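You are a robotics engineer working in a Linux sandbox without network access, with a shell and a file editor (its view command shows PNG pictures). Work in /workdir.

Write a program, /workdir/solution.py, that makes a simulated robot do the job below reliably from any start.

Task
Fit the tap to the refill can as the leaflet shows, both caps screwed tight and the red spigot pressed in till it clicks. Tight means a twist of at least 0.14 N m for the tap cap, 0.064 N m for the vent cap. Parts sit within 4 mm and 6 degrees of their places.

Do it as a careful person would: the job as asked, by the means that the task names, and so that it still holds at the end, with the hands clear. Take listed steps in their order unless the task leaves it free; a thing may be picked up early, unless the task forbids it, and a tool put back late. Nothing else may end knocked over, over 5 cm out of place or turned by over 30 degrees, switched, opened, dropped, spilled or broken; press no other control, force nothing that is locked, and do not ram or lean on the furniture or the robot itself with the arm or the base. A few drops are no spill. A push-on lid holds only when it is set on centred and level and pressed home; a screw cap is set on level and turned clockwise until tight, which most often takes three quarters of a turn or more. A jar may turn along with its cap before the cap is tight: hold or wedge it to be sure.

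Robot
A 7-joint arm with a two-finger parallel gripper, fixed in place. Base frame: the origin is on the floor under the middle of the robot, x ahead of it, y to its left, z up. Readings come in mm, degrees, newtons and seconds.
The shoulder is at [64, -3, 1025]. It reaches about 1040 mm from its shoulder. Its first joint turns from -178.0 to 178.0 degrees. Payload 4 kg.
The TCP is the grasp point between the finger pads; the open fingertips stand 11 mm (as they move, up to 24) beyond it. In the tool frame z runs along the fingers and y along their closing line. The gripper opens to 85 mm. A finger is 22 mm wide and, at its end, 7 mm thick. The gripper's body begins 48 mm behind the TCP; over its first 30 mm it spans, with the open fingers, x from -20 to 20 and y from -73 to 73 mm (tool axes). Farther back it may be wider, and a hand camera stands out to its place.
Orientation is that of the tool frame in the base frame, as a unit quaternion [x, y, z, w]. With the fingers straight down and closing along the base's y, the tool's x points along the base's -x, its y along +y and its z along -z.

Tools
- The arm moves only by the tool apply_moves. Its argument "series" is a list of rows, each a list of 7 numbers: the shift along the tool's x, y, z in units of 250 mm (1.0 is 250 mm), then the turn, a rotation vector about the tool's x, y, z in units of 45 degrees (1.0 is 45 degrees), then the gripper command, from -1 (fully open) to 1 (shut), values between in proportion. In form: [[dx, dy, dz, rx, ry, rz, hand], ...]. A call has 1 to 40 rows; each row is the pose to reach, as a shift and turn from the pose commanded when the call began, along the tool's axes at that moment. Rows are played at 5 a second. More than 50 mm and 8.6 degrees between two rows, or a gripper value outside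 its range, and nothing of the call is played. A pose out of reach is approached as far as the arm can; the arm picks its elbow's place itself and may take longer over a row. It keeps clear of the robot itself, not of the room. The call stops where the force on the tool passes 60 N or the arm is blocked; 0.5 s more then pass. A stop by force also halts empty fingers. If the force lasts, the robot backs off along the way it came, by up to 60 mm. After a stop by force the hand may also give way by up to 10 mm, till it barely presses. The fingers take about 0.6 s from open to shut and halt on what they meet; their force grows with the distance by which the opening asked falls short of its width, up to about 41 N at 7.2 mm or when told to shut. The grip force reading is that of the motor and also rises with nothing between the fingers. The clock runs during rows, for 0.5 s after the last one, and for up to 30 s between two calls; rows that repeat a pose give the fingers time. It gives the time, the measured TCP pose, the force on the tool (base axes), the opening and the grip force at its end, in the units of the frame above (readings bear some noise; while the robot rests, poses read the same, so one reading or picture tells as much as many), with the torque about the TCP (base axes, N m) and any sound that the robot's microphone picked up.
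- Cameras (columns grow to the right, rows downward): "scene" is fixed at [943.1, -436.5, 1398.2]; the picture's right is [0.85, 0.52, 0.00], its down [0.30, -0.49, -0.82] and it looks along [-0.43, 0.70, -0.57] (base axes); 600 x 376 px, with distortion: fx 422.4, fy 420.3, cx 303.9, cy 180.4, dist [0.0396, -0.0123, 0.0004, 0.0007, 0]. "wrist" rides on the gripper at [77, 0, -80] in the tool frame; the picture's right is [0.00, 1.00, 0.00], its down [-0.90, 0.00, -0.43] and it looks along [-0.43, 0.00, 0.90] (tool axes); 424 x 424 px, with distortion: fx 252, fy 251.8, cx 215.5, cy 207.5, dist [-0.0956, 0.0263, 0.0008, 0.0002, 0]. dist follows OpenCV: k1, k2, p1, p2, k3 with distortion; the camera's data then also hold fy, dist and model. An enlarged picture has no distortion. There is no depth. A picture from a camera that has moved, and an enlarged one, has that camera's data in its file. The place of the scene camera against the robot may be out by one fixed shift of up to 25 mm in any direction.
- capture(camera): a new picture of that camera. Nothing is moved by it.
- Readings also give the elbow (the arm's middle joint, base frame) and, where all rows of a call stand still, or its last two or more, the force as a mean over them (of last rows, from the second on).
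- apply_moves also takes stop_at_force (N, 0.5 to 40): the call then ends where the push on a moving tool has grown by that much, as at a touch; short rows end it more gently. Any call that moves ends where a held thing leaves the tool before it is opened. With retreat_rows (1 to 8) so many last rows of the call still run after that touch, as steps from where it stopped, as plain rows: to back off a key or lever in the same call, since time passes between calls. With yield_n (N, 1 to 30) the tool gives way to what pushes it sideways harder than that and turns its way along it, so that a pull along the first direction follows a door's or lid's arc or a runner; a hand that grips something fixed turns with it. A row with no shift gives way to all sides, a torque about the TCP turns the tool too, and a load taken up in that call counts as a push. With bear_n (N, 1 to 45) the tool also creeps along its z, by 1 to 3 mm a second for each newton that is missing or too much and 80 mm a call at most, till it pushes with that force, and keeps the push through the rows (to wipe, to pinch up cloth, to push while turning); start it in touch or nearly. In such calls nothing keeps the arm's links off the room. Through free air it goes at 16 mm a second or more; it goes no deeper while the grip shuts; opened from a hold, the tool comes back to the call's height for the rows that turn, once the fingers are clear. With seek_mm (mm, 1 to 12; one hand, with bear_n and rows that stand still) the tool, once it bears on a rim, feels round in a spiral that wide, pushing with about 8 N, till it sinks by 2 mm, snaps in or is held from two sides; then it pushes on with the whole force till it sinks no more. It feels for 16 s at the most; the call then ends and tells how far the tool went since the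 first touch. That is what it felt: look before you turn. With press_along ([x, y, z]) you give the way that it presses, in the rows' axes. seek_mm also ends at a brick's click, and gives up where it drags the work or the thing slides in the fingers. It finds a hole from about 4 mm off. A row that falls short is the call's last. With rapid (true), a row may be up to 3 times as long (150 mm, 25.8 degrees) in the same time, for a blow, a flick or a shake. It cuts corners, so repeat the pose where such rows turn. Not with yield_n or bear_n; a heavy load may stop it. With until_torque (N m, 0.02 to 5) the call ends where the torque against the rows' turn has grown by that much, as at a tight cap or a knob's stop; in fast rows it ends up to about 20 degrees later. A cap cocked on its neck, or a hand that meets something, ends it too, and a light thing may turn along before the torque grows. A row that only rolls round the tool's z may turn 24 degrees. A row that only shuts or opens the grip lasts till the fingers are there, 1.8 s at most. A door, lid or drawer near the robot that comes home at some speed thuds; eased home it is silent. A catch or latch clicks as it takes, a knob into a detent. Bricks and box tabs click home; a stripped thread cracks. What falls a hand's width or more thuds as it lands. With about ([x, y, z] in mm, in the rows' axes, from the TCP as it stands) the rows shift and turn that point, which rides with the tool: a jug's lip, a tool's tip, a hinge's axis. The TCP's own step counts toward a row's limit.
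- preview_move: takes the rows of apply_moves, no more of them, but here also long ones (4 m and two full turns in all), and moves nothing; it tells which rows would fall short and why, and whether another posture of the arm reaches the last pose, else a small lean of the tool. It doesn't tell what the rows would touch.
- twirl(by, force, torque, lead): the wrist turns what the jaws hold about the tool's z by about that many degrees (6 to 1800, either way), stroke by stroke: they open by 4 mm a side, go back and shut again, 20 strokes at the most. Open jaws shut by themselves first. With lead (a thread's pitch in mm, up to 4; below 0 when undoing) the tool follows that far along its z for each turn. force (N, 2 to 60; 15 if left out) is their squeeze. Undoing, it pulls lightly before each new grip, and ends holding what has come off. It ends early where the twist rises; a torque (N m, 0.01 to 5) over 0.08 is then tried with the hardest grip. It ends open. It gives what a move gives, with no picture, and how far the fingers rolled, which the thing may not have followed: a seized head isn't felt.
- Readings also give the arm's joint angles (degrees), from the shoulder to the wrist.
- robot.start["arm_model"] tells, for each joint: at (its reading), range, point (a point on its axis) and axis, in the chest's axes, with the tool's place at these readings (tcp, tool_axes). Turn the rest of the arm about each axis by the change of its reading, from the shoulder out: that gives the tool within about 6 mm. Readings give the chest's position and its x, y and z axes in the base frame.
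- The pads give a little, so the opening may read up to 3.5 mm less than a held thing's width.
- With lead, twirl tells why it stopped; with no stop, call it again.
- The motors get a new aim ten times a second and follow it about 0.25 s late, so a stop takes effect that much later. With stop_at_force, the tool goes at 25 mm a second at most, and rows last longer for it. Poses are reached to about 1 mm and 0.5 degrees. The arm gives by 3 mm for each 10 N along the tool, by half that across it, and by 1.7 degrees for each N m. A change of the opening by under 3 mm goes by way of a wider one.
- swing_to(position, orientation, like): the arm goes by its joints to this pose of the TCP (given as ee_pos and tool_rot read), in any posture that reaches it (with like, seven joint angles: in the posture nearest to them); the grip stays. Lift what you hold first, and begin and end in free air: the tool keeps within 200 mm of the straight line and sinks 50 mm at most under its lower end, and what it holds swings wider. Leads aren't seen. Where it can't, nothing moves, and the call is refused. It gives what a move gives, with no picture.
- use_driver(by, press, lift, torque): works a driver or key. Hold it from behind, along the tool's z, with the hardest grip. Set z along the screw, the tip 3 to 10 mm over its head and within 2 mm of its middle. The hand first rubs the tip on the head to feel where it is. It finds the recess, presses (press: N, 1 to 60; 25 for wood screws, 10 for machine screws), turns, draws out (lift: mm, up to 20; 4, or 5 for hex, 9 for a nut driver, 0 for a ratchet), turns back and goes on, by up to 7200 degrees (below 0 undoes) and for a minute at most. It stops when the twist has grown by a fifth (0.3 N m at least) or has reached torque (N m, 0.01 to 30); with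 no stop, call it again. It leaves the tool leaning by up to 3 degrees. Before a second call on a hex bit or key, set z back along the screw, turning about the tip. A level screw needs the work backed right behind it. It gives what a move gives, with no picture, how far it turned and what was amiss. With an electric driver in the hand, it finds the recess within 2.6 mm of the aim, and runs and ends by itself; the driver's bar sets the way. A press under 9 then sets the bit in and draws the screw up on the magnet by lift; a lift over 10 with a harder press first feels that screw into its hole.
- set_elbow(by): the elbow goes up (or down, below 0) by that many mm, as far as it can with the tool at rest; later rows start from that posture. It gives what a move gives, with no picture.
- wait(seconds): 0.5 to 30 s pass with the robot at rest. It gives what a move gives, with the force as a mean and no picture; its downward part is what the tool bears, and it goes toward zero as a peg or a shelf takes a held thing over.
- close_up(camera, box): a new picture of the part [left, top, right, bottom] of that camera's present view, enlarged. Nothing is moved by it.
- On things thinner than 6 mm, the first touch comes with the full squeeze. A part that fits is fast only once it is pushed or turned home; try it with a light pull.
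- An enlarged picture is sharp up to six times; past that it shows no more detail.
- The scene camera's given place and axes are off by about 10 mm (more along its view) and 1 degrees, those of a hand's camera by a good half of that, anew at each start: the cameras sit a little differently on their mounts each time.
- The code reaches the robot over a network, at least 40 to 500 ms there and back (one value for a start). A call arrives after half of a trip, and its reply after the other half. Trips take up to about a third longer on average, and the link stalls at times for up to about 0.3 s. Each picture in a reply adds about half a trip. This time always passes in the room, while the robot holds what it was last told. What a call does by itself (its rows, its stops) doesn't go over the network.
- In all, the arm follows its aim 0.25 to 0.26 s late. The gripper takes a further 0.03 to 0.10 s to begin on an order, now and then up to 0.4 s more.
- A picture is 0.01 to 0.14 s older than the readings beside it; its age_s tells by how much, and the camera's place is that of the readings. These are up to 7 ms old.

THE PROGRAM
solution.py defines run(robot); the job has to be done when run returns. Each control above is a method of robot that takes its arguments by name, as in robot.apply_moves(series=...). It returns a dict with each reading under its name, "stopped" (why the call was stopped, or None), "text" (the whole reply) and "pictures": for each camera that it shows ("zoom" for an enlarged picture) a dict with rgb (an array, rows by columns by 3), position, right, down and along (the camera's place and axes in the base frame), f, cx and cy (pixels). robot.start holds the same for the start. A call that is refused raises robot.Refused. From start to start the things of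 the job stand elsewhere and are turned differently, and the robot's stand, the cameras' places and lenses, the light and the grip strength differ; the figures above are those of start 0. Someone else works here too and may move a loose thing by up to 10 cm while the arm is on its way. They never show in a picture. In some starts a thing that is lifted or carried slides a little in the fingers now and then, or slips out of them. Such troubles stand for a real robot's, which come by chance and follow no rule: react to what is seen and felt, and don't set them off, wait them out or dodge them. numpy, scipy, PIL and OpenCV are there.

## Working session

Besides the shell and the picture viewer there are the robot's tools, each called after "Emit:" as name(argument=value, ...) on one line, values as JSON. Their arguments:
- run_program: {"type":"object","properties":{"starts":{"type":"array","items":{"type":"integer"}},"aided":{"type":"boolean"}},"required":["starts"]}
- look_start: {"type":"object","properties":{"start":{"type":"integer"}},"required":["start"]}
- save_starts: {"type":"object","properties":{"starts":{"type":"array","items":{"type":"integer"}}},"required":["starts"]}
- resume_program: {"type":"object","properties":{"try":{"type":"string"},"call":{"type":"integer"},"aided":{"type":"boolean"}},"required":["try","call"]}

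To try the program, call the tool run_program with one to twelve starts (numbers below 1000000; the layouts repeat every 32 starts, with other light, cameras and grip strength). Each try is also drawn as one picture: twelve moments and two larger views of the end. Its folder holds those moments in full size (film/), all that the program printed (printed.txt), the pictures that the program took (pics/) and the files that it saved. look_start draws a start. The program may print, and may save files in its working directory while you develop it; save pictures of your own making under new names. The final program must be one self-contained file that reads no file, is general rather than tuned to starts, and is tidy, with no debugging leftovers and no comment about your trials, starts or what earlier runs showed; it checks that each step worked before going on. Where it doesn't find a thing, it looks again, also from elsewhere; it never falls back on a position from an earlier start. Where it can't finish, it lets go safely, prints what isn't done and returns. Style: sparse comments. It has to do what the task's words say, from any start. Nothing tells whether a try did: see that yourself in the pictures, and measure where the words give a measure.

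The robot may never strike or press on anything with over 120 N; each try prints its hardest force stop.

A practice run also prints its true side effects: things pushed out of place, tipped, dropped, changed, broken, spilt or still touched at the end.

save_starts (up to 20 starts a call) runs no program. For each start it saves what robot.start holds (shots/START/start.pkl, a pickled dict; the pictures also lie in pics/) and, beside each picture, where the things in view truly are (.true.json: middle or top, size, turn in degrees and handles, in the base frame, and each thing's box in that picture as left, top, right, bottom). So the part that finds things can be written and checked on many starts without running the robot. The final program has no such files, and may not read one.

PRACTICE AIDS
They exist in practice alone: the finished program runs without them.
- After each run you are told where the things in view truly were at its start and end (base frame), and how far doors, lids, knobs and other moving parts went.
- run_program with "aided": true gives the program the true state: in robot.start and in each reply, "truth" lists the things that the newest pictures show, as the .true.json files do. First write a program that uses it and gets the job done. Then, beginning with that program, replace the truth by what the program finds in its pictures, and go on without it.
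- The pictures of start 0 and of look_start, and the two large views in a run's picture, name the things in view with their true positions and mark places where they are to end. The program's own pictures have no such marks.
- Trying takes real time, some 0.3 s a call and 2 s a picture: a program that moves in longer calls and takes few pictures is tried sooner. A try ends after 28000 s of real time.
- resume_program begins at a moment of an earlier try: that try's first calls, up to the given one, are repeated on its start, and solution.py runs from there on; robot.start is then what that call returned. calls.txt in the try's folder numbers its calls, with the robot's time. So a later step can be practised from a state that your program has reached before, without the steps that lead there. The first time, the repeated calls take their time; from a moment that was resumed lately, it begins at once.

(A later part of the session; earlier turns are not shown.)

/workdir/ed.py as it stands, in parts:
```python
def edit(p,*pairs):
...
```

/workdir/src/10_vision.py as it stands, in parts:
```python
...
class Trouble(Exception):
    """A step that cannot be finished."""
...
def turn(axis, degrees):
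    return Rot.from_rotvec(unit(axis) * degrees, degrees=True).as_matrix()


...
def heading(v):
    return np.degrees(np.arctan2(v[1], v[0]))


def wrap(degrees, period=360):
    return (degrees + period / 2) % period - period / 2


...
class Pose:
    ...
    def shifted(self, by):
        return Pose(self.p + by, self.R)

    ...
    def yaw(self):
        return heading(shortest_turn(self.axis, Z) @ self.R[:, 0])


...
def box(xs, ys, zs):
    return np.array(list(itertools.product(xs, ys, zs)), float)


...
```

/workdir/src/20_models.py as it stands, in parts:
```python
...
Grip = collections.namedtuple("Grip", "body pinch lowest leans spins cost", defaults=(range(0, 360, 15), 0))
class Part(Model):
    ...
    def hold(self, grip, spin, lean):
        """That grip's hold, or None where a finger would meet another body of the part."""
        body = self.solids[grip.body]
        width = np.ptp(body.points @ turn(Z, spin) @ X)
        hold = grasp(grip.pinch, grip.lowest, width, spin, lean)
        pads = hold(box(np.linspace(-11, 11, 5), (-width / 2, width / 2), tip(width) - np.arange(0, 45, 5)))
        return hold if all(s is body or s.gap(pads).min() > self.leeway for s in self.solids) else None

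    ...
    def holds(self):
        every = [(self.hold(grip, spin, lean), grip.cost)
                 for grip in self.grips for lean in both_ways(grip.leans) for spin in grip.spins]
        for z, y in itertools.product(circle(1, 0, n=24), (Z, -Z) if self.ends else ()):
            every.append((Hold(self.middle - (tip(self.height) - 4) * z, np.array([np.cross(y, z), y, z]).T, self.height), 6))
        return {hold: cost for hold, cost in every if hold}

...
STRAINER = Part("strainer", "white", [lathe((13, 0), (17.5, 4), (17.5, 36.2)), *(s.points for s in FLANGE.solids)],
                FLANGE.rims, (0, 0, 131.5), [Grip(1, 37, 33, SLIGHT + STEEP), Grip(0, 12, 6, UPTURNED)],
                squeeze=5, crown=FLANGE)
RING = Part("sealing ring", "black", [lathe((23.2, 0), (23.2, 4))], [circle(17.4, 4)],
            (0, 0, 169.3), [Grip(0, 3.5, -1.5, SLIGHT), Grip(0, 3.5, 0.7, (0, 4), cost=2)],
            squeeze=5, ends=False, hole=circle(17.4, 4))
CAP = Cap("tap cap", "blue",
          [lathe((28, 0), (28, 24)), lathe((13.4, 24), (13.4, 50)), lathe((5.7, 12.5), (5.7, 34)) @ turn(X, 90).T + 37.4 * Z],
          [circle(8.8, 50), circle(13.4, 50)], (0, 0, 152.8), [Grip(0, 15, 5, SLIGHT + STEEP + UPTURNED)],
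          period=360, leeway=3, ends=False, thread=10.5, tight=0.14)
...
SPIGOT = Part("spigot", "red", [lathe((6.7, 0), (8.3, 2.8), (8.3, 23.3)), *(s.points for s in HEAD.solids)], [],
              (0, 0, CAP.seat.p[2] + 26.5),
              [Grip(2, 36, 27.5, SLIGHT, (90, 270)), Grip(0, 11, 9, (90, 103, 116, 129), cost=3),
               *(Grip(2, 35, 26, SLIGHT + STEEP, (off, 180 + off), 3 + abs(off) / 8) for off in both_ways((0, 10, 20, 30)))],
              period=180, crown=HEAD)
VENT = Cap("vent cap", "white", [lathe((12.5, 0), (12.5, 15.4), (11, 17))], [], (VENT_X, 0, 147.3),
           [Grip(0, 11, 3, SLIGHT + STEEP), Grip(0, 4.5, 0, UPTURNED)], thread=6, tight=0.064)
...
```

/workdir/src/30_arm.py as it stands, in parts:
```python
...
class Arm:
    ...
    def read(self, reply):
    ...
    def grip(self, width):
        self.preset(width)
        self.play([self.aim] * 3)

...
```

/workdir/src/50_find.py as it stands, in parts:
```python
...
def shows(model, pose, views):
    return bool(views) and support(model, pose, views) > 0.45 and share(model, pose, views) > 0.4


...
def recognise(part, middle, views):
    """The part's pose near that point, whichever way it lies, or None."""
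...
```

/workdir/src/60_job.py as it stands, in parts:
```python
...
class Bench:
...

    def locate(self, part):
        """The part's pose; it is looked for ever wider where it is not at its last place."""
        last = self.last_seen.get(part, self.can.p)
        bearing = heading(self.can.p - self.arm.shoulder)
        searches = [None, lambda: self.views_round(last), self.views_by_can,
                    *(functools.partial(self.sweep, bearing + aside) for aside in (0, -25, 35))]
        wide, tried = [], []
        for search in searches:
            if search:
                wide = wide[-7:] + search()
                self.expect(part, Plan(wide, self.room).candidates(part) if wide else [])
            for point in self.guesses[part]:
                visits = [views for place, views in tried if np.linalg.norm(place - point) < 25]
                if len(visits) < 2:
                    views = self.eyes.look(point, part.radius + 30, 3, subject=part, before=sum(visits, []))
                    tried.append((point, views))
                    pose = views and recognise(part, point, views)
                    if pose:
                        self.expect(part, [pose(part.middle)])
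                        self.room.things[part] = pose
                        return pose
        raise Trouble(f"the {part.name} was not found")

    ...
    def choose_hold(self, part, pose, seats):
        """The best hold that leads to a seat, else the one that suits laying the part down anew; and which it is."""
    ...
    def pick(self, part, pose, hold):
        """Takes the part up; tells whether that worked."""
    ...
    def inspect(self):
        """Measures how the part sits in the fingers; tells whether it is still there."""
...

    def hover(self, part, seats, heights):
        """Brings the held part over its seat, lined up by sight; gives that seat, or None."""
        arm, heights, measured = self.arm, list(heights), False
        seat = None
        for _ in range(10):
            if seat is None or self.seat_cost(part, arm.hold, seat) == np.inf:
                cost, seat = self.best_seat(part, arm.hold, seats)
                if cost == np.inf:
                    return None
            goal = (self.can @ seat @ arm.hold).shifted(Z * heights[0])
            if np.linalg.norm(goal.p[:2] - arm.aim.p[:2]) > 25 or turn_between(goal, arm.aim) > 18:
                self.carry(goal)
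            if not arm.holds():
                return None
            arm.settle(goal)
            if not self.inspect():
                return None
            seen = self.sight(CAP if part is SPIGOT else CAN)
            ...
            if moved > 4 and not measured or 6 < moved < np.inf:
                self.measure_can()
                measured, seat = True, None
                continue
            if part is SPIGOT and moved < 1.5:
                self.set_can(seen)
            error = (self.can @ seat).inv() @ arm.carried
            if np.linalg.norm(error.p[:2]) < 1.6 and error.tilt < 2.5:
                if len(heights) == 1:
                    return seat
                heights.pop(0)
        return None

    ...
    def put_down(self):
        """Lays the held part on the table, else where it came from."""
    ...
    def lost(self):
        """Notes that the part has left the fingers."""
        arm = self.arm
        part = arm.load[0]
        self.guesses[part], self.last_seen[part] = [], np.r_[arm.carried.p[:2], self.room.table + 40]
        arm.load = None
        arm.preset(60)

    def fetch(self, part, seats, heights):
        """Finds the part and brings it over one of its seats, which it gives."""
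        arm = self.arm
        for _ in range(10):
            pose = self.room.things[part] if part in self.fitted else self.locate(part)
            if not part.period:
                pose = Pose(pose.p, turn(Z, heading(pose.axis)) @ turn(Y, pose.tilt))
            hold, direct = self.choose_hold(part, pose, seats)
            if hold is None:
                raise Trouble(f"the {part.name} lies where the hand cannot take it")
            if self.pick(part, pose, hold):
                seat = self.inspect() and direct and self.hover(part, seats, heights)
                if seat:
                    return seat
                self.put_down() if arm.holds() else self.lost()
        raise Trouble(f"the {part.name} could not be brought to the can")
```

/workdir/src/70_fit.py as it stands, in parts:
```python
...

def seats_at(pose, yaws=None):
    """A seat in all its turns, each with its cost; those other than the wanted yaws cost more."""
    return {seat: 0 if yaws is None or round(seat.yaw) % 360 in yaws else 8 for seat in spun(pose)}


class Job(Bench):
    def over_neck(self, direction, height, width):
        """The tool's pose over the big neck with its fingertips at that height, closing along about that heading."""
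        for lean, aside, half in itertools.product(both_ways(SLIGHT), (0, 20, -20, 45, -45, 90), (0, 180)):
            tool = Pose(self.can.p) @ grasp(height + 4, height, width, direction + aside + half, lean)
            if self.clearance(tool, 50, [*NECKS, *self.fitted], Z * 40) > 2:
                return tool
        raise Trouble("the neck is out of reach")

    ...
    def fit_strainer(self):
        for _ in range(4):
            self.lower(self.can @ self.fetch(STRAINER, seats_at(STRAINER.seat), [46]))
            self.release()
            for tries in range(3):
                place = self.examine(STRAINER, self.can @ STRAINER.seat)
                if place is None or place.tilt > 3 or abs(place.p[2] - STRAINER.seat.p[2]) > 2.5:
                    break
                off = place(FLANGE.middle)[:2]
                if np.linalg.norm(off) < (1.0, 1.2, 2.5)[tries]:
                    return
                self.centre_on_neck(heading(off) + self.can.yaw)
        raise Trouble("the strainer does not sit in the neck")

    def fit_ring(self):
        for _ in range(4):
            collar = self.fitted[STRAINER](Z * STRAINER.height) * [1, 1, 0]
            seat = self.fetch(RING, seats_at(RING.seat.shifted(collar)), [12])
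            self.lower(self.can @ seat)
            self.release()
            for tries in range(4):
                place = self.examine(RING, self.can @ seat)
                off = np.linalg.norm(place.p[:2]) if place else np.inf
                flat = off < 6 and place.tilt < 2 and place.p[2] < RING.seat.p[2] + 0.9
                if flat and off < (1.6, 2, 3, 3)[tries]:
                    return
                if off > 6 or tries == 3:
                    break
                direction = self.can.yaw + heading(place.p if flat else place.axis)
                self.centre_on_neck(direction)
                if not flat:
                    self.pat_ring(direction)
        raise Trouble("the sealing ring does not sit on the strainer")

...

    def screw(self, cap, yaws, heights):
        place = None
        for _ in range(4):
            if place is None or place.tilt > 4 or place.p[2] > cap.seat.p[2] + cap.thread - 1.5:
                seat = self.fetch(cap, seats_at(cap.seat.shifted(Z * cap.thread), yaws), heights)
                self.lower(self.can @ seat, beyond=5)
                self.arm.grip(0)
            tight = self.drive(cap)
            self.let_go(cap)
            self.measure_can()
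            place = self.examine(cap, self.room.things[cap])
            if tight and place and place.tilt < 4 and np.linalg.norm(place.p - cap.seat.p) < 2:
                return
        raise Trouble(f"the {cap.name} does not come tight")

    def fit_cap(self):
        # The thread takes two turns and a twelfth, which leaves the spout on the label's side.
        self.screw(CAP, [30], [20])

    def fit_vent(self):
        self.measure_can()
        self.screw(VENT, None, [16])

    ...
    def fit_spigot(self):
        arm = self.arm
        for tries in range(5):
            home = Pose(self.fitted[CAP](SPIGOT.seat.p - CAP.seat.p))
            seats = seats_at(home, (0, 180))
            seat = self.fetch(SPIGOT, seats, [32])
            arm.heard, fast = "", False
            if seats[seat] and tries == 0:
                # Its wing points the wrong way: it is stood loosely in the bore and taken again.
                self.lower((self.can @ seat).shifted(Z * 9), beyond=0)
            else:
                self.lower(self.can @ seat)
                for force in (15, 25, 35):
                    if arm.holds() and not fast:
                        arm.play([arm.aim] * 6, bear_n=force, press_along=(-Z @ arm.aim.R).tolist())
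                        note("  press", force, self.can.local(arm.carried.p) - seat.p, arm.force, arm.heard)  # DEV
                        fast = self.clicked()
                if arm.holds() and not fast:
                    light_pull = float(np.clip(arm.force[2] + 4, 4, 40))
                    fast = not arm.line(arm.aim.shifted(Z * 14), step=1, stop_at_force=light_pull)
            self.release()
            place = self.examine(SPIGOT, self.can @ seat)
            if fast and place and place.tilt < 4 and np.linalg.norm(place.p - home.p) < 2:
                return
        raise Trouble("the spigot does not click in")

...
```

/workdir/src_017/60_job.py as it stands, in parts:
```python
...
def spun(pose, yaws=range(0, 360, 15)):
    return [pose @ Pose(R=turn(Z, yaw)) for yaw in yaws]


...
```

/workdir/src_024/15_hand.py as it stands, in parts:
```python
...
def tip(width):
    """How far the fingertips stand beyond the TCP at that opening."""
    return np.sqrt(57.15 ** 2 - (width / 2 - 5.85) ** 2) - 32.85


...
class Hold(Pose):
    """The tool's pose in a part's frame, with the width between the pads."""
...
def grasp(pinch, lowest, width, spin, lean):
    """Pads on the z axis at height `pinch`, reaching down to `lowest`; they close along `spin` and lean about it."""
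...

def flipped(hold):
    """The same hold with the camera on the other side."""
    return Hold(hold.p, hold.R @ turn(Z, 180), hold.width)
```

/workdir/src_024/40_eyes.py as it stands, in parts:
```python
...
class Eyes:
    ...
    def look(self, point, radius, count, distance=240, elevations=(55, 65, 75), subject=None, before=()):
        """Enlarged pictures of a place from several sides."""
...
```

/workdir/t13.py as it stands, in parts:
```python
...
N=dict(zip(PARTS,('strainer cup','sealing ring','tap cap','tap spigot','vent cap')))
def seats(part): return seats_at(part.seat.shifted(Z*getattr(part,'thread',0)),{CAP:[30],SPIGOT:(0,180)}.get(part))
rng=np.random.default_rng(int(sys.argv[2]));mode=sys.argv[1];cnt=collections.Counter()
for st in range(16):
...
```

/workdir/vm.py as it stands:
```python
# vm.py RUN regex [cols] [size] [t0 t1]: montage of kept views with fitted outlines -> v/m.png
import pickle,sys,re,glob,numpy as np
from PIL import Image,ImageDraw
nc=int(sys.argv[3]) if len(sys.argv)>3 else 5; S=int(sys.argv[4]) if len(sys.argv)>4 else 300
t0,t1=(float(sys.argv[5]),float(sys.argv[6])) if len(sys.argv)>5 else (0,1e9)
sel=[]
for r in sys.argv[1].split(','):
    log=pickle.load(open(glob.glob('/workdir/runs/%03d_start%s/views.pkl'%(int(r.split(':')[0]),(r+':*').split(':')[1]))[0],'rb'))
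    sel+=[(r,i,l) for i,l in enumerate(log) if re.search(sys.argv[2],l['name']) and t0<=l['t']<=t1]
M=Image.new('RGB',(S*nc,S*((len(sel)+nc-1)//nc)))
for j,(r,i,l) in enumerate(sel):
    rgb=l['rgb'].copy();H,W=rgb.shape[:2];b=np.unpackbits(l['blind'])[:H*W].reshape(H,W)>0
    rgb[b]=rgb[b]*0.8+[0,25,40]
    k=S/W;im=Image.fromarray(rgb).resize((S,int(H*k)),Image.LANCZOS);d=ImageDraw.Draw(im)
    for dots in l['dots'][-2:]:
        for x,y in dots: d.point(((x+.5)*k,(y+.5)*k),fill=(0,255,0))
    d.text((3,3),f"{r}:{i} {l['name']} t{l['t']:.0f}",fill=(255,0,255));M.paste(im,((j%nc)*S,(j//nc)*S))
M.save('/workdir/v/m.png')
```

```bash
cd /workdir && python3 - <<'E'
from ed import edit
edit('15_hand.py',
('''def flipped(hold):''','''def nip(lowest, width, spin, lean):
    """A leaning hold of a flat thing by the pads' lower corners, which reach down to `lowest`."""
    R = grasp(0, 0, width, spin, lean).R
    return Hold((lowest + 1.5 * abs(R[2, 0])) * Z - R @ [-9.5 * np.sign(R[2, 0]), 0, tip(width)], R, width)


def flipped(hold):'''))
edit('20_models.py',
('''        hold = grasp(grip.pinch, grip.lowest, width, spin, lean)
''','''        hold = grasp(grip.pinch, grip.lowest, width, spin, lean) if grip.pinch else nip(grip.lowest, width, spin, lean)
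'''),
('''Grip(0, 3.5, 0.7, (0, 4), cost=2)],''','''Grip(0, 3.5, 0.7, (0, 4), cost=2),
                            Grip(0, None, 0.6, (10, 18, 26, 36, 45, 54), cost=4)],'''))
edit('60_job.py',
('''    def locate(self, part):''','''    def study(self, part, point, before):
        """Close pictures of a place, and the part's pose in them or None; a part at their edge is looked at anew."""
        for _ in range(3):
            views = self.eyes.look(point, part.radius + 30, 3, subject=part, before=before)
            pose = views and recognise(part, point, views)
            if not pose:
                break
            middle = np.maximum(pose(part.middle), [-np.inf, -np.inf, self.room.table + part.height / 3])
            if np.linalg.norm(middle - point) < 26 and pose(part.points)[:, 2].min() > self.room.table - 3.5:
                return views, pose
            point, before = middle, views
        return views, None

    def locate(self, part):'''),
('''                    views = self.eyes.look(point, part.radius + 30, 3, subject=part, before=sum(visits, []))
                    tried.append((point, views))
                    pose = views and recognise(part, point, views)
''','''                    views, pose = self.study(part, point, sum(visits, []))
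                    tried.append((point, views))
'''),
(('''    def fetch(self, part, seats, heights):''',None),'''    def fetch(self, part, seats, heights, wanted=None):
        """Finds the part and brings it over one of its seats, which it gives; it is laid down anew to reach a wanted one."""
        arm, misses, relaid = self.arm, 0, 0
        for _ in range(10):
            pose = self.room.things[part] if part in self.fitted else self.locate(part)
            if not part.period:
                pose = Pose(pose.p, turn(Z, heading(pose.axis)) @ turn(Y, pose.tilt))
            offered = wanted if wanted and relaid < 2 else seats
            hold, direct = self.choose_hold(part, pose, offered)
            if hold is None:
                misses += 1
                if misses > 1:
                    raise Trouble(f"the {part.name} lies where the hand cannot take it")
            elif self.pick(part, pose, hold):
                seat = self.inspect() and direct and self.hover(part, offered, heights)
                if seat:
                    return seat
                relaid += arm.holds() and pose.tilt < 45
                self.put_down() if arm.holds() else self.lost()
        raise Trouble(f"the {part.name} could not be brought to the can")
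'''))
edit('70_fit.py',
(('''def seats_at(pose, yaws=None):''','''class Job(Bench):'''),'''def seats_at(pose, yaw=0, period=0):
    """A seat in all its turns, each with a cost for how far it is from that yaw."""
    return {seat: period and min(abs(wrap(seat.yaw - yaw, period)) / 5, 12) for seat in spun(pose)}


'''),
('''    def screw(self, cap, yaws, heights):
        place = None
''','''    def screw(self, cap, height):
        # The cap is set on turned back by what its thread takes, so that it ends as the leaflet shows.
        seats = seats_at(cap.seat.shifted(Z * cap.thread), 360 * cap.thread / cap.PITCH - 6, cap.period)
        place = None
'''),
('''                seat = self.fetch(cap, seats_at(cap.seat.shifted(Z * cap.thread), yaws), heights)
''','''                seat = self.fetch(cap, seats, height, fussy=True)
'''),
('''        # The thread takes two turns and a twelfth, which leaves the spout on the label's side.
        self.screw(CAP, [30], [20])''','''        self.screw(CAP, 20)'''),
('self.screw(VENT, None, [16])','self.screw(VENT, 16)'),
('seats = seats_at(home, (0, 180))','seats = seats_at(home, 0, SPIGOT.period)'),
('self.fetch(SPIGOT, seats, [32])','self.fetch(SPIGOT, seats, 32)'),
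('if seats[seat] and tries == 0:','if seats[seat] > 1 and tries == 0:'),
('seats_at(STRAINER.seat), [46])','seats_at(STRAINER.seat), 46)'),
('seats_at(RING.seat.shifted(collar)), [12])','seats_at(RING.seat.shifted(collar)), 12)'))
edit('60_job.py',
('''    def fetch(self, part, seats, heights, wanted=None):
        """Finds the part and brings it over one of its seats, which it gives; it is laid down anew to reach a wanted one."""
''','''    def fetch(self, part, seats, height, fussy=False):
        """Finds the part and brings it over one of its seats, which it gives; if fussy, over one of the best."""
'''),
('''            offered = wanted if wanted and relaid < 2 else seats
''','''            offered = {seat: cost for seat, cost in seats.items() if cost < 4 or relaid > 1 or not fussy}
'''),
('self.hover(part, offered, heights)','self.hover(part, offered, height)'),
('''    def hover(self, part, seats, heights):''','''    def hover(self, part, seats, height):'''),
('''        arm, heights, measured = self.arm, list(heights), False
        seat = None
''','''        arm, seat, measured = self.arm, None, False
'''),
('shifted(Z * heights[0])','shifted(Z * height)'),
('''                if len(heights) == 1:
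                    return seat
                heights.pop(0)
''','''                return seat
'''))
E
sed -i 's/def seats(part): .*/def seats(part): return seats_at(part.seat.shifted(Z*getattr(part,"thread",0)),30*(part is CAP),part.period)/' t11.py t13.py
./build.sh; python3 - <<'E'
exec(open('/workdir/off.py').read())
for lean in (10,-26,45):
    h=nip(0.6,46.4,30,lean);P=h(box((-11,11),[0],[tip(46.4)]));print(lean,P,h.lean)
print([round(c,1) for c in seats_at(CAP.seat,360*10.5/5-6,360).values()])
E
```

```text
10 [[  0.74  -1.28   0.6 ]
 [-10.09  17.48   4.42]] 10.0
-26 [[  9.21 -15.96  10.24]
 [ -0.67   1.17   0.6 ]] 26.0
45 [[ 0.53 -0.92  0.6 ]
 [-7.25 12.55 16.16]] 45.0
[np.float64(6.0), np.float64(3.0), np.float64(0.0), np.float64(3.0), np.float64(6.0), np.float64(9.0), np.float64(12.0), 12, 12, 12, 12, 12, 12, 12, 12, 12, 12, 12, 12, 12, 12, 12, np.float64(12.0), np.float64(9.0)]
```

Emit:
run_program(starts=[36,40,6,7,13,15])

```text
start 36: the program ran to its end; ended at 902 s after 404 calls; force stops 0; side effects: none; picture: runs/026_start36/film.png
truly, at the start (base frame, mm): refill can middle [424.0, 563.0, 823.0], turned 22.0 degrees; strainer cup middle [548.0, 264.0, 761.0], turned -89.0 degrees; sealing ring middle [674.0, 153.0, 764.0], turned -41.0 degrees; tap cap middle [508.0, 439.0, 765.0], turned -24.0 degrees; tap spigot middle [620.0, 356.0, 761.0], turned -133.0 degrees; vent cap middle [650.0, 284.0, 748.0], turned -95.0 degrees; soap bar middle [138.0, 605.0, 751.0], turned -41.0 degrees
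truly, at the end (base frame, mm): refill can middle [423.0, 563.0, 823.0], turned 23.0 degrees; tap cap middle [364.0, 534.0, 918.0], turned 21.0 degrees; tap spigot middle [363.0, 538.0, 941.0], turned -157.0 degrees; vent cap middle [450.0, 575.0, 896.0], turned -150.0 degrees; soap bar middle [138.0, 605.0, 751.0], turned -41.0 degrees
The tap is fitted.

start 40: the program ran to its end; ended at 931 s after 438 calls; force stops 0; side effects: none; picture: runs/026_start40/film.png
truly, at the start (base frame, mm): refill can middle [474.0, 531.0, 823.0], turned -88.0 degrees; strainer cup middle [545.0, 330.0, 761.0], turned 31.0 degrees; sealing ring middle [627.0, 207.0, 764.0], turned -52.0 degrees; tap cap middle [633.0, 397.0, 765.0], turned 138.0 degrees; tap spigot middle [725.0, 137.0, 771.0], turned -48.0 degrees; vent cap middle [773.0, 59.0, 748.0], turned -171.0 degrees; soap bar middle [103.0, 640.0, 751.0], turned -41.0 degrees; sample flask middle [169.0, 700.0, 750.0], turned -48.0 degrees
truly, at the end (base frame, mm): refill can middle [475.0, 530.0, 823.0], turned -94.0 degrees; tap cap middle [476.0, 595.0, 918.0], turned -94.0 degrees; tap spigot middle [480.0, 595.0, 941.0], turned 87.0 degrees; vent cap middle [473.0, 500.0, 896.0], turned 137.0 degrees; soap bar middle [103.0, 640.0, 751.0], turned -41.0 degrees; sample flask middle [169.0, 700.0, 750.0], turned -48.0 degrees
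The tap is fitted.

start 6: the program ran to its end; ended at 1184 s after 565 calls; force stops 1, the hardest at 198 N; side effects: ct vent on the floor; picture: runs/026_start6/film.png
truly, at the start (base frame, mm): refill can middle [494.0, 482.0, 823.0], turned -9.0 degrees; strainer cup middle [820.0, 188.0, 761.0], turned -69.0 degrees; sealing ring middle [639.0, 274.0, 764.0], turned -45.0 degrees; tap cap middle [687.0, 407.0, 772.0], turned 71.0 degrees; tap spigot middle [622.0, 197.0, 761.0], turned -11.0 degrees; vent cap middle [733.0, 165.0, 752.0], turned -135.0 degrees
truly, at the end (base frame, mm): refill can middle [242.0, 599.0, 823.0], turned 107.0 degrees; tap cap middle [265.0, 537.0, 918.0], turned 93.0 degrees; tap spigot middle [262.0, 537.0, 928.0], turned 110.0 degrees; vent cap middle [147.0, 248.0, 8.0], turned -73.0 degrees
solution.py:1163: RuntimeWarning: invalid value encountered in scalar divide
  evidence += facing * (1 - np.percentile(inner, 25) / np.median(rim) - 0.1)
solution.py:1164: RuntimeWarning: invalid value encountered in scalar divide
  note("    hollow", round(facing, 2), round(1 - np.percentile(inner, 25) / np.median(rim), 2))  # DEV
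Stopped: the vent cap was not found. Not done: the vent cap screwed tight.

start 7: the program ran to its end; ended at 1477 s after 671 calls; force stops 0; side effects: none; picture: runs/026_start7/film.png
truly, at the start (base frame, mm): refill can middle [513.0, 503.0, 823.0], turned -124.0 degrees; strainer cup middle [485.0, 306.0, 761.0], turned 148.0 degrees; sealing ring middle [638.0, 192.0, 764.0], turned -48.0 degrees; tap cap middle [656.0, 371.0, 765.0], turned -85.0 degrees; tap spigot middle [707.0, 144.0, 771.0], turned -23.0 degrees; vent cap middle [750.0, 70.0, 748.0], turned -54.0 degrees
truly, at the end (base frame, mm): refill can middle [513.0, 508.0, 823.0], turned -128.0 degrees; tap cap middle [549.0, 561.0, 918.0], turned -115.0 degrees; tap spigot middle [553.0, 560.0, 941.0], turned -112.0 degrees; vent cap middle [494.0, 485.0, 896.0], turned -72.0 degrees
The tap is fitted.

start 13: the program ran to its end; ended at 959 s after 418 calls; force stops 0; side effects: none; picture: runs/026_start13/film.png
truly, at the start (base frame, mm): refill can middle [361.0, 342.0, 823.0], turned 17.0 degrees; strainer cup middle [418.0, 190.0, 761.0], turned -153.0 degrees; sealing ring middle [518.0, 114.0, 764.0], turned -53.0 degrees; tap cap middle [649.0, 186.0, 775.0], turned -147.0 degrees; tap spigot middle [633.0, 22.0, 761.0], turned 30.0 degrees; vent cap middle [472.0, 242.0, 748.0], turned 25.0 degrees; tap leaflet middle [708.0, 340.0, 873.0], turned -45.0 degrees
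truly, at the end (base frame, mm): refill can middle [361.0, 342.0, 823.0], turned 17.0 degrees; tap cap middle [299.0, 320.0, 918.0], turned 9.0 degrees; tap spigot middle [298.0, 323.0, 941.0], turned 16.0 degrees; vent cap middle [455.0, 173.0, 748.0], turned -82.0 degrees; tap leaflet middle [708.0, 340.0, 873.0], turned -45.0 degrees
Stopped: the vent cap could not be brought to the can. Not done: the vent cap screwed tight.

start 15: the program ran to its end; ended at 885 s after 418 calls; force stops 0; side effects: none; picture: runs/026_start15/film.png
truly, at the start (base frame, mm): refill can middle [625.0, 244.0, 823.0], turned -136.0 degrees; strainer cup middle [801.0, 55.0, 771.0], turned -24.0 degrees; sealing ring middle [687.0, 105.0, 764.0], turned -43.0 degrees; tap cap middle [730.0, 171.0, 775.0], turned -45.0 degrees; tap spigot middle [777.0, -40.0, 761.0], turned 51.0 degrees; vent cap middle [668.0, 28.0, 748.0], turned 158.0 degrees; tap parts board middle [759.0, 120.0, 758.0], turned -43.0 degrees; tap leaflet middle [865.0, 317.0, 873.0], turned -45.0 degrees
truly, at the end (base frame, mm): refill can middle [626.0, 244.0, 823.0], turned -136.0 degrees; tap cap middle [670.0, 292.0, 918.0], turned -135.0 degrees; tap spigot middle [672.0, 290.0, 941.0], turned 44.0 degrees; vent cap middle [604.0, 223.0, 896.0], turned 91.0 degrees; tap parts board middle [759.0, 120.0, 758.0], turned -43.0 degrees
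The tap is fitted.
```

```bash
cd /workdir; python3 sm.py 26 | cut -c1-2600
```

```text
026_start13 [952] Stopped: the vent cap could not be brought to the can. Not done: the vent cap screwed tight. 
   [94] [line, pick] row 5: the held thing left the tool | [122]rec strainer tilt 80.7 sup 0.73 ov 0.82 | [122]pick strainer 99/18 | [144]put down [29 | [160]in hand [-0.24 0.12 0.68] [ 1.01 -6.29 0.93] 0.95 0.97 0.77 35.3 | [183]rec strainer tilt 80.9 sup 0.77 ov 0.92 | [183]pick strainer 54/27 | [233]lowered [0.23 0.26 9.71] 1.0 [-0.6 0.6 0.9] False | [250]ex stra 0.8,-0.6,131.3 t0 | [261]centred 46.9 | [276]ex stra -0.6,-0.7,131.3 t0 | [335]ex seal -1.5,-0.8,169.2 t0 | [344]centred 47.6 | [357]ex seal 1.3,0.0,169.3 t0 | [412] [follow, carry] row 11: the held thing left the tool | TURNED 749 T[0.76] regrips 2 | [593]ex tap 0.1,0.6,153.1 t1 y-8 | [647] [line, lower] row 14: {heard: snap} | [662]ex spig -0.1,0.5,180.0 t0 y-0 | [713] [follow, carry] row 10: the held thing left the tool{heard: thud} | [744]rec vent tilt 179.1 sup 0.95 ov 0.85 | [744]pick vent 144/35 | [754]hover [-0.81 -0.84 0. ] 0.91 0.23 | [769]rec vent tilt 179.1 sup 0.93 ov 0.83 | [769]pick vent 144/35 | [777]hover [-1.07 -0.52 0. ] 0.86 0.21 | [795]rec vent tilt 179.5 sup 0.96 ov 0.85 | [795]pick vent 144/36 | [803]hover [-0.45 -0.38 0. ] 0.98 0.21 | [818]rec vent tilt 179.2 sup 0.89 ov 0.82 | [818]pick vent 144/36 | [828]hover [-1.43 -0.94 0. ] 0.86 0.21 | [843]rec vent tilt 179.6 sup 0.95 ov 0.82 | [843]pick vent 144/36 | [853]hover [-0.77 -0.75 0. ] 0.92 0.21 | [868]rec vent tilt 179.3 sup 0.92 ov 0.81 | [868]pick vent 144/35 | [878]hover [-1. -0.78 0. ] 0.87 0.21 | [894]rec vent tilt 178.9 sup 0.95 ov 0.82 | [894]pick vent 144/35 | [901]hover [-1.6 -0.8 0. ] 0.89 0.22 | [917]rec vent tilt 179.2 sup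 0.93 ov 0.82 | [917]pick vent 144/35 | [927]hover [-0.4 -0.86 0. ] 0.89 0.22 | [942]rec vent tilt 179.1 sup 0.97 ov 0.82 | [942]pick vent 144/35 | [952]hover [-1.36 -1. 0. ] 0.88 0.21 
026_start15 [878] The tap is fitted. 
   [84]pick strainer 7/7 | [136]ex stra -1.4,0.4,132.0 t1 | [152]centred 47.6 | [172]ex stra 0.8,0.5,132.2 t1 | [188]pick sealing 7/7 | [239]ex seal -0.2,1.6,171.7 t5 | [252]centred 47.6 | [274]ex seal -0.3,-0.6,169.9 t1 | [292]pick tap 36/36 | [335]target [-1.11 1.18 0. ] 0.24 0.0 0.38 | [350]NOWAY | [360]target [-1.46 0.46 0. ] -0.87 0.0 0.35 | TURNED 746 T[-0.12, 0.01, 0.09, 0.19, 0.36, 0.7] regrips 5 | [572]ex tap -0.1,0.2,153.6 t0 y1 | [587]pick spigot 7/7 | [628] [line, lower] row 14: {heard: snap} | [645]ex spig 0.8,0.8,180.7 t1 y180 | [847]target [0.48 0.9 0. ] 0.45 0.53 0.69 | TURNED 460 T[0.11, 0.17, 0.08, 0.11, 0.13, 0.02, 0.09, 0.28, 0.16] regrips 4 | [878]ex vent 95.0,-0.1,148.2 t0 
026_start36 [896] The tap is fitted. 
   [146]ex stra -0.6,-0.1,131.4 t1 | [158]centred 47.2 | [177]ex stra 0.5,0.0,131.5 t0 | [208]in hand [-1.16 0.08 -0.33] [-8.14 -1.44 -3.74] 0.99 0.87 0.94 46.4 | [243]ex seal 0.7,0.9,170.8 t6 | [255]centred 47.1 | [277]ex seal -0.4,-0.8,169.2 t1 | TURNED 745 T[0.4, 0.55] regrips 2 | [468]can [364. 537.38 739.08] 22.76 sup [0.85, 0.64, 0.72] | [482]ex tap -0.2,0.2,153.2 t0 y-2 | [542] [fit_spigot, run] {heard: snap} | [558]ex spig -0.4,-0.5,180.8 t1 y-0 | [571]can [363.6 537.65 738.95] 22.65 sup [0.54, 0.8, 0.78] | [597]can [363.75 537.58 738.97] 22.79 sup [0.59, 0.85, 0.78] | [614]pick vent 7/7 | [738]target [-0.27 1.65 0. ] -0.45 0.73 0.72 | [760]regrip lean 7 [0. 0. 0.93] -9.9 0.56 0.73 | [772]target [0.29 1.83 0. ] -0.78 0.81 0.72 | [791]regrip lean 7 [0. 0. 0.18] 1.0 0.55 0.74 | [809]target [-0.74 2.36 0. ] -1.0 0.87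 0.72 | [823]target [ 0.11 -2.64 0. ] 0.92 0.72 0.56 | [855]target [-0.01 -2.79 0. ] 0.83 0.74 0.57 | TURNED 481 T[0.08, 0.24, 0.28, 0.24, 0.12, 0.07, 0.12, 0.12, 0.18, 0.21] regrips 7 | [882]can [362.98 537.96 739.29] 23.27 sup [0.58, 0.87, 0.77] | [896]ex vent 95.3,-0.3,148.3 t2 
026_start40 [923] The tap is fitted. 
   [82]pick strainer 14/14 | [89]hover [ 0.98 -0.58 0. ] 0.0 0.0 | [114]pick strainer 14/14 | [146]lowered [-0.05 -0.25 4.94] 0.5 [ 0.4 -0.9 0.2] False | [161]ex stra 0.4,0.6,132.0 t0 | [176]rec sealing tilt 5.4 sup 0.67 ov 0.7 | [176]pick sealing 14/10 | [217]lowered [ 0.85 0.1 -0.78] 0.3 [1.3 0. 2.8] True | [232]ex seal -0.1,1.1,169.3 t0 | [245]rec tap tilt 179.0 sup 0.69 ov 0.91 | [306]put down [49 | [338]pick tap 21/21 | [359]in hand [0.32 0.09 1.12] [1.53 2.06 2.75] 0.53 0.58 0.81 56.7 | TURNED 756 T[0.49, 0.62] regrips 8 | [635]ex tap -0.1,0.1,153.0 t1 y-1 | [649]pick spigot 21/22 | [696] [line, lower] row 14: {heard: snap} | [714]ex spig 1.1,0.0,180.1 t1 y1 | [727]can [468.74 594.86 739.56] -87.25 sup [0.63, 0.92, 0.92] | [743]pick vent 7/7 | [861]target [-0.39 2.01 0. ] -0.07 0.93 0.79 | [873]target [ 0.56 -2.06 0. ] 0.04 0.96 0.93 | [887]target [4.83 0.58 0. ] -3.28 0.91 0.81 | [889]target [5.92 0.36 0. ] -3.16 0.93 0.79 | [891]target [-0.56 -2.19 0. ] 0.16 0.84 0.81 | TURNED 455 T[0.37, 0.29, 0.19, 0.38, 0.36, 0.48, 0.44, 0.26, 0.25] regrips 4 | [923]ex vent 93.8,-0.1,147.7 t1 
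026_start6 [1172] tered in scalar divide
  note("    hollow", round(facing, 2), round(1 - np.percentile(inner, 25) / np.median(rim), 2))  # DEV
Stopped: the vent cap was not found. Not done: the vent cap screwed tight. 
   [79]pick strainer 21/21 | [128]ex stra 0.4,0.5,130.9 t0 | [184]ex seal 0.7,1.2,168.8 t0 | [197]rec tap tilt 13.4 sup 0.71 ov 0.95 | [197]pick tap 7/18 | [256]lowered [ 0.07 -0.37 7.9 ] 1.2 [-0.1 0.7 0. ] False | TURNED 756 T[0.35, 0.57] regrips 3 | [400]ex tap -0.3,0.3,152.1 t0 y-11 | [446] [line, lower] row 14: {heard: snap} | [461]ex spig -0.9,-0.2,179.0 t0 y1 | [488]rec vent tilt 88.5 sup 0.87 ov 0.86 | [488]pick vent 90/2 | [506]put down [54 | [538]rec vent tilt 88.6 sup 0.9 ov 0.74 | [538]pick vent 45/44 | [578]lowered [-0.74 0.04 6.66] 0.1 [-0.2 -0.3 1.7] False | [592]regrip lean 0 [ 0. 0. -1.52] 12.3 0.47 0.69 | [612]can [429.48 492.83 739.83] -8.62 sup [0.75, 0.63, 0.69] | [626]ex vent 98.1,-7.1,156.3 t84 | [626]pick vent 45/39 | [652]in hand [ 0.73 -0.75 -1.15] [6.23 2.64 5.94] 0.9 0.9 0.96 24.5 | [659]lowered [-1.06 -0.47 12.27] 1.2 [-0.3 -0.4 1.2] False | [669]regrip lean 0 [ 0. 0. -6.23] 20.5 0.5 0.65 | [686]regrip lean 0 [ 0. 0. 35.37] -12.6 0.4 0.38 | [711]ex vent 112.6,-8.4,148.9 t24 s0.54 | [736]ex vent 111.1,-8.1,149.1 t17 s0.61 | [736]pick vent 14/3 | [754]in hand [-0.69 -0.46 1.11] [ -3.32 -11.72 -4.9 ] 0.9 0.9 0.79 28.4 | [764]lowered [-0.06 0.27 11.59] 1.4 [ 0. -0.5 0.4] False | [781]regrip lean 0 [ 0. 0. -2.23] -9.2 0.5 0.66 | [788] [roll_cap, drive] row 11: the force on the tool passed its limit at 198 N (the readings are from {heard: po | [789] [grip, release] row 1: the arm was blocked{heard: thud, thud} | [802]can [430.71 491.04 739.42] -8.46 sup [0.04, 0.09, 0.06] | [838]ex vent 77.8,32.3,212.5 t34 s0.39 | [851]rec vent tilt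 41.1 sup 0.03 ov 0.0 | [881]rec vent tilt 67.8 sup 0.26 ov 0.61 | [899]rec vent tilt 59.2 sup 0.37 ov 0.62 | [916]rec vent tilt 72.8 sup 0.32 ov 0.63 | [947]rec vent tilt 57.3 sup 0.3 ov 0.51 | [962]rec vent tilt 150.0 sup 0.42 ov 0.54 | [974]rec vent tilt 89.7 sup 0.22 ov 0.45 | [1024]rec vent tilt 86.3 sup 0.43 ov 0.61 | [1040]rec vent tilt 73.9 sup 0.39 ov 0.46 | [1055]rec vent tilt 88.2 sup 0.4 ov 0.53 | [1107]rec vent tilt 47.2 sup 0.29 ov 0.02 | [1159]rec vent tilt 67.0 sup 0.19 ov 0.34 | [1172]rec vent tilt 87.0 sup 0.15 ov 0.34 
026_start7 [1477] The tap is fitted. 
   [72]pick strainer 14/14 | [120]ex stra 1.2,-0.1,131.3 t1 | [133]centred 46.5 | [146]ex stra 0.6,-1.0,131.0 t0 | [160]pick sealing 14/13 | [210]ex seal -0.3,-0.7,168.9 t0 | [222]rec tap tilt 175.1 sup 0.66 ov 0.93 | [262]rec tap tilt 0.8 sup 0.65 ov 0.97 | [262]pick tap 14/15 | [273]hover [-0.23 0. 0. ] 0.55 0.98 | [308]regrip lean 36 [0. 0. 2.7] 13.6 0.53 0.88 | [338]ex tap -0.1,0.1,163.0 t0 y47 | [344]regrip lean 28 [0. 0. 2.28] -0.3 0.99 0.88 | TURNED 748 T[0.4, 0.34, 0.36, 0.31, 0.14, 0.11, -0.07, 0.46, 0.45] regrips 10 | [589]ex tap 0.1,0.4,152.9 t0 y13 | [602]pick spigot 21/21 | [629] [follow, carry] row 10: the held thing left the tool | [657]pick spigot 21/21 | [694]lowered [-0.69 -0.32 24.83] 0.8 [-1.3 0.3 1.2] False | [720]ex spig 1.4,0.6,178.1 t3 y-1 s0.39 | [732]rec spigot tilt 79.9 sup 0.66 ov 0.0 | [777]rec spigot tilt 78.4 sup 0.92 ov 0.87 | [777]pick spigot 54/25 | [823]rec spigot tilt 78.9 sup 0.87 ov 0.92 | [823]pick spigot 90/16 | [856]put down [58 | [887]rec spigot tilt 79.9 sup 0.91 ov 0.96 | [887]pick spigot 72/8 | [920]in hand [-4.33 2.19 3.92] [-1.45 -3.1 2.57] 0.81 0.77 0.93 35.7 | [932] [follow, carry] row 30: the held thing left the tool{heard: thud} | [960]rec spigot tilt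 79.4 sup 0.84 ov 0.91 | [960]pick spigot 81/3 | [1005]rec spigot tilt 79.6 sup 0.88 ov 0.95 | [1040]rec spigot tilt 79.3 sup 0.88 ov 0.93 | [1040]pick spigot 90/16 | [1076]put down [57 | [1106]rec spigot tilt 79.4 sup 0.9 ov 0.91 | [1106]pick spigot 72/8 | [1160]rec spigot tilt 80.1 sup 0.88 ov 0.94 | [1160]pick spigot 72/8 | [1190] [grip, pick] row 3: the held thing left the tool | [1206]rec spigot tilt 68.5 sup 0.88 ov 0.95 | [1206]pick spigot 28/41 | [1258] [line, lower] row 14: {heard: snap} | [1273]ex spig -0.3,0.3,179.8 t1 y-164 | TURNED 449 T[0.42, 0.29, 0.24, 0.17, 0.02, 0.42, 0.41, 0.24, 0.23] regrips 4 | [1466]ex vent 95.2,-0.0,148.0 t0 
```

View /workdir/runs/026_start6/film.png

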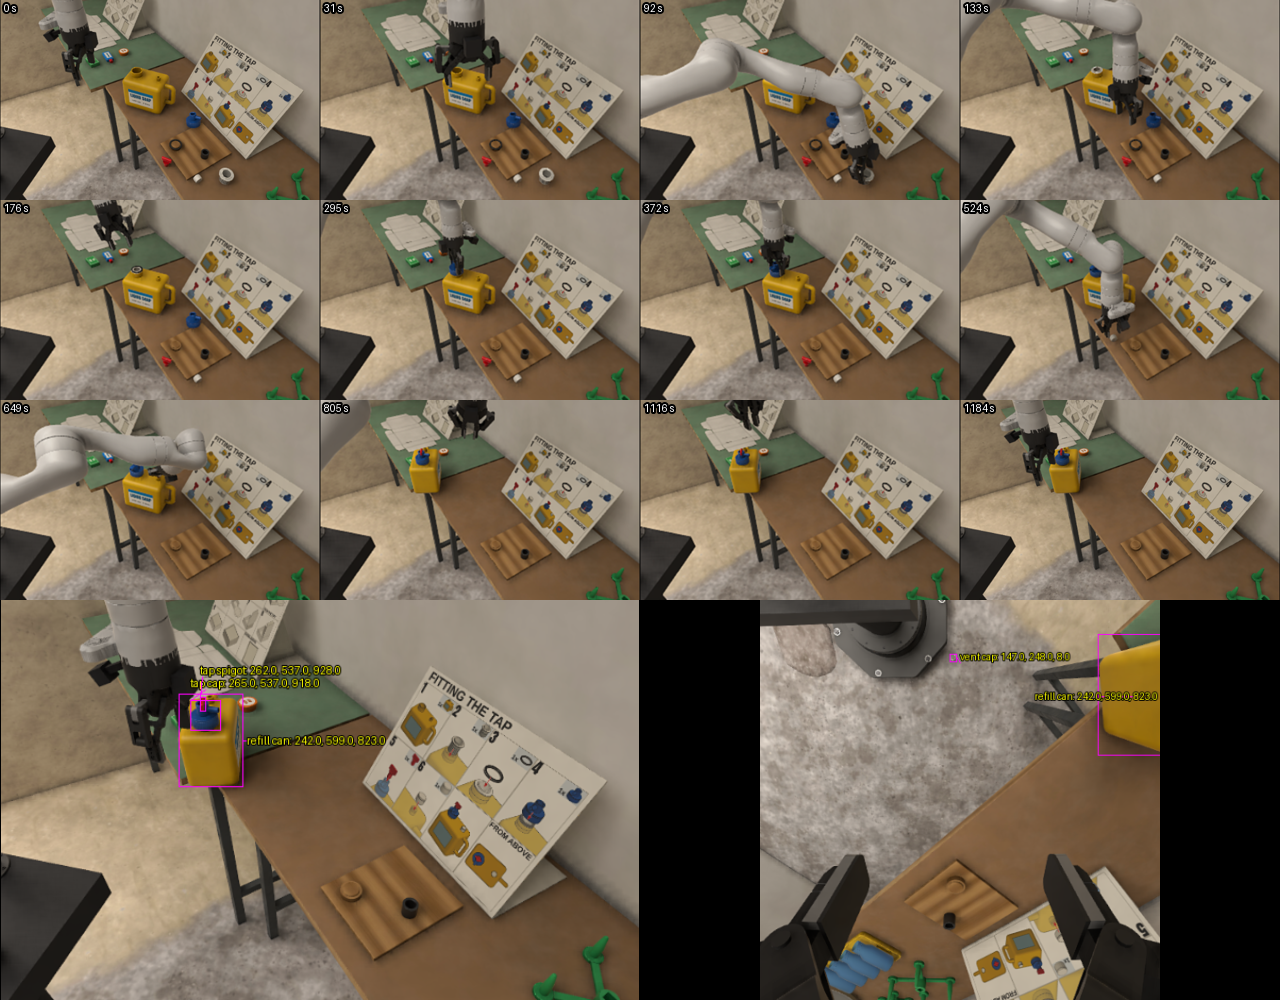

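```bash
cd /workdir && awk -F'[][]' '$2>=470 && $2<=805' runs/026_start6/notes.txt | grep -v "travel\|carry" | cut -c1-170 | sed 's/  */ /g'; grep -E "^78[0-9]|^77[0-9]" runs/026_start6/trace.txt | cut -c1-250; python3 vm.py 26:6 'locate|study|pick|inspect|examine|^regrip' 8 190 470 790
```

```text
[474] can [429.41 492.52 739.88] -8.99 sup [0.73, 0.86, 0.86]
[488] hollow 0.29 0.05
[488] hollow -0.48 0.35
[488] recognise vent cap [733.63 164.83 752.06] tilt 88.5 yaw 9 sup 0.87 ov 0.86 sh 0.86
[488] holds 13 inf
[488] pick vent cap lean 90 w 25 tool lean 2 roll -61
[500] hover [0.22 0.11 0. ] 1.0 0.73
[504] gripped 24.9 28.1 [-0.22 -0.16 -0.01]
[506] in hand [ 0.12 -0.27 -0.14] [0.58 0.41 0.22] 0.98 0.98 0.68 24.9
[506] put down [543.51 298.17 752.37] 88 tool lean 1
[514] in hand [-0.09 -0.02 0.03] [ 0.2 -0.97 -1.6 ] 1.0 1.0 0.69 24.9
[521] lowered [ 0.7 -0.14 0.75] 0.3 [-0.4 0.6 0.8] False
[538] hollow 0.29 0.06
[538] hollow -0.5 0.43
[538] hollow -0.33 0.59
[538] recognise vent cap [550.19 291.43 751.88] tilt 88.6 yaw -17 sup 0.9 ov 0.74 sh 0.75
[538] holds 25 11.1
[538] pick vent cap lean 45 w 25 tool lean 44 roll 135
[552] hover [-0.35 -0.15 0. ] 1.0 0.8
[555] gripped 24.8 28.4 [ 0.08 0.02 -0.05]
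[558] in hand [ 1. -0.23 0.71] [-1.15 2.74 1.48] 1.0 1.0 0.97 24.8
[575] in hand [ 0.23 0.58 -0.36] [ 0.07 0.71 -0.32] 0.98 0.98 0.29 24.8
[575] target [ 0.58 -0.29 0. ] -0.08 0.78 0.85
[578] lowered [-0.74 0.04 6.66] 0.1 [-0.2 -0.3 1.7] False
[592] target [ 0.23 -0.49 0. ] 0.07 0.76 0.95
[592] regrip lean 0 [ 0. 0. -1.52] 12.3 0.47 0.69
[612] can [429.48 492.83 739.83] -8.62 sup [0.75, 0.63, 0.69]
[626] examine vent cap [ 98.07 -7.08 156.31] tilt 83.6 yaw 123.4 0.81 0.8
[626] holds 30 10.0
[626] pick vent cap lean 45 w 25 tool lean 39 roll -79
[635] hover [-0.42 1.29 0. ] 0.87 0.64
[638] gripped 24.5 31.7 [-0.03 -0.04 -0.18]
[640] in hand [-0.04 -1.28 0.34] [ 0.57 0.61 -1.87] 1.0 1.0 0.9 24.5
[652] in hand [ 0.73 -0.75 -1.15] [6.23 2.64 5.94] 0.9 0.9 0.96 24.5
[652] target [-0.02 0.82 0. ] -0.44 0.71 0.89
[657] in hand [ 0.59 -0.1 -0.68] [1.37 0.53 0.39] 0.96 0.96 0.95 24.5
[657] target [-0.85 0.68 0. ] -0.52 0.78 0.91
[659] lowered [-1.06 -0.47 12.27] 1.2 [-0.3 -0.4 1.2] False
[669] target [-0.52 -0.21 0. ] 0.0 0.77 0.96
[669] regrip lean 0 [ 0. 0. -6.23] 20.5 0.5 0.65
[679] !! ['roll_cap', 'drive'] stopped in row 8: the torque grew by the amount asked; the commanded pose is now the measu 
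[679] rolled 28 of 295 [ 95.61 -0.16 158.43] yaw 128 T -0.0 [ 0. -0.8 1.3] 24.9 J [-16.3 102.2] STOP
[686] target [ 0.78 -0.28 0. ] 0.01 0.8 0.95
[686] regrip lean 0 [ 0. 0. 35.37] -12.6 0.4 0.38
[698] can [429.37 493.03 739.92] -8.76 sup [0.74, 0.73, 0.9]
[711] examine vent cap [112.58 -8.4 148.89] tilt 24.3 yaw 123.7 0.54 0.68
[723] can [429.34 493.23 739.58] -8.66 sup [0.71, 0.89, 0.74]
[736] examine vent cap [111.12 -8.11 149.06] tilt 17.3 yaw 125.3 0.61 0.68
[736] holds 70 2.6
[736] pick vent cap lean 14 w 25 tool lean 3 roll 83
[748] hover [-1.04 0.45 0. ] 0.61 0.5
[751] gripped 28.4 35.6 [ 0.09 -0.05 -0.02]
[754] in hand [-0.69 -0.46 1.11] [ -3.32 -11.72 -4.9 ] 0.9 0.9 0.79 28.4
[761] in hand [-0.04 0.13 0.16] [ 0.38 -0.13 -3.49] 0.84 0.84 0.6 28.4
[761] target [ 0.13 -0.68 0. ] 0.54 0.83 0.82
[764] lowered [-0.06 0.27 11.59] 1.4 [ 0. -0.5 0.4] False
[769] rolled 70 of 70 [ 96.13 1.36 163.46] yaw 68 T 0.01 [-0.1 0.3 6.9] 25.4 J [ 0.2 20.7] 
[781] target [ 0.19 -0.67 0. ] 0.06 0.84 0.96
[781] regrip lean 0 [ 0. 0. -2.23] -9.2 0.5 0.66
[788] !! ['roll_cap', 'drive'] stopped in row 11: the force on the tool passed its limit at 198 N (the readings are from {'heard': 'pop, thud, thud'}
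[788] rolled 33 of 295 [ 9.09 -55.24 3.05] yaw 23 T -0.05 [ 4.6 1.3 -9.9] 0.0 J [-16.3 100.1] STOP
[789] !! ['grip', 'release'] stopped in row 1: the arm was blocked; the commanded pose is now the measured one {'heard': 'thud, thud'}
[802] can [430.71 491.04 739.42] -8.46 sup [0.04, 0.09, 0.06]
771.1 play<grip<release p [520.0, 471.9, 931.5] yaw -129.6 lean 26.9 F [-0.07, 0.15, -0.09] T [-0.02, 0.0, 0.05] w 40.8 0.0 q [42, 37, 0, 83, -15, 36, 21]  
772.1 play<line<release p [518.4, 470.6, 950.4] yaw -129.9 lean 26.1 F [0.4, 0.5, -0.5] T [0.01, 0.02, 0.02] w 40.8 0.1 q [42, 36, 1, 80, -15, 40, 20]  
777.8 play<follow<travel p [522.3, 477.3, 949.8] yaw 5.4 lean 0.9 F [0.07, 0.11, -0.77] T [-0.01, 0.05, -0.02] w 38.6 0.1 q [41, 59, -20, 30, 17, 93, 134]  
778.6 play<line<settle p [522.2, 477.4, 949.7] yaw 5.4 lean 0.9 F [0.04, 0.22, 0.08] T [0.03, 0.01, -0.02] w 38.6 0.0 q [41, 59, -20, 30, 17, 93, 134]  
779.4 play<line<settle p [523.1, 478.4, 951.9] yaw 6.0 lean 0.4 F [0.0, -0.5, -0.1] T [0.0, 0.0, 0.01] w 38.6 0.1 q [41, 58, -20, 31, 17, 92, 135]  
780.2 play<line<settle p [524.0, 478.5, 953.2] yaw 6.0 lean 0.3 F [-0.3, -0.2, 0.3] T [0.01, 0.02, 0.0] w 38.6 0.1 q [41, 58, -20, 30, 17, 93, 135]  
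781.0 play<line<settle p [522.7, 479.6, 954.5] yaw 6.0 lean 0.3 F [-0.2, 0.8, 0.6] T [0.04, 0.02, 0.02] w 38.6 0.0 q [41, 58, -20, 30, 17, 93, 135]  
782.3 play<line<settle p [523.2, 478.0, 951.9] yaw 5.8 lean 0.3 F [0.0, -0.7, 0.2] T [-0.02, 0.01, 0.01] w 38.6 0.0 q [41, 58, -20, 31, 17, 92, 135]  
783.9 play<line<regrip p [523.2, 477.8, 926.9] yaw 5.8 lean 0.3 F [-0.5, 0.2, -0.5] T [0.0, -0.01, 0.02] w 38.6 0.0 q [40, 58, -20, 36, 17, 88, 134]  
785.3 play<grip<regrip p [523.2, 477.9, 927.2] yaw 5.8 lean 0.3 F [-0.11, 0.14, 0.59] T [-0.02, 0.01, -0.01] w 28.2 36.3 q [40, 58, -20, 36, 17, 88, 134]  
788.1 play<roll_cap<drive p [440.0, 443.0, 766.3] yaw -32.9 lean 27.5 F [4.6, 1.3, -9.9] T [-0.39, 0.58, -0.03] w 0.0 29.6 q [43, 80, -16, 22, 8, 105, 100] stopped in row 11: the force on the tool passed its limit at 198 N (th {'heard': 'pop, thud, t
788.8 play<grip<release p [442.2, 447.7, 763.8] yaw -33.8 lean 26.9 F [-0.65, 0.04, -6.0] T [-2.6, 2.61, 0.47] w 27.6 5.5 q [42, 79, -16, 24, 7, 103, 100] stopped in row 1: the arm was blocked; the commanded pose is now the m {'heard': 'thud, thud'}
```

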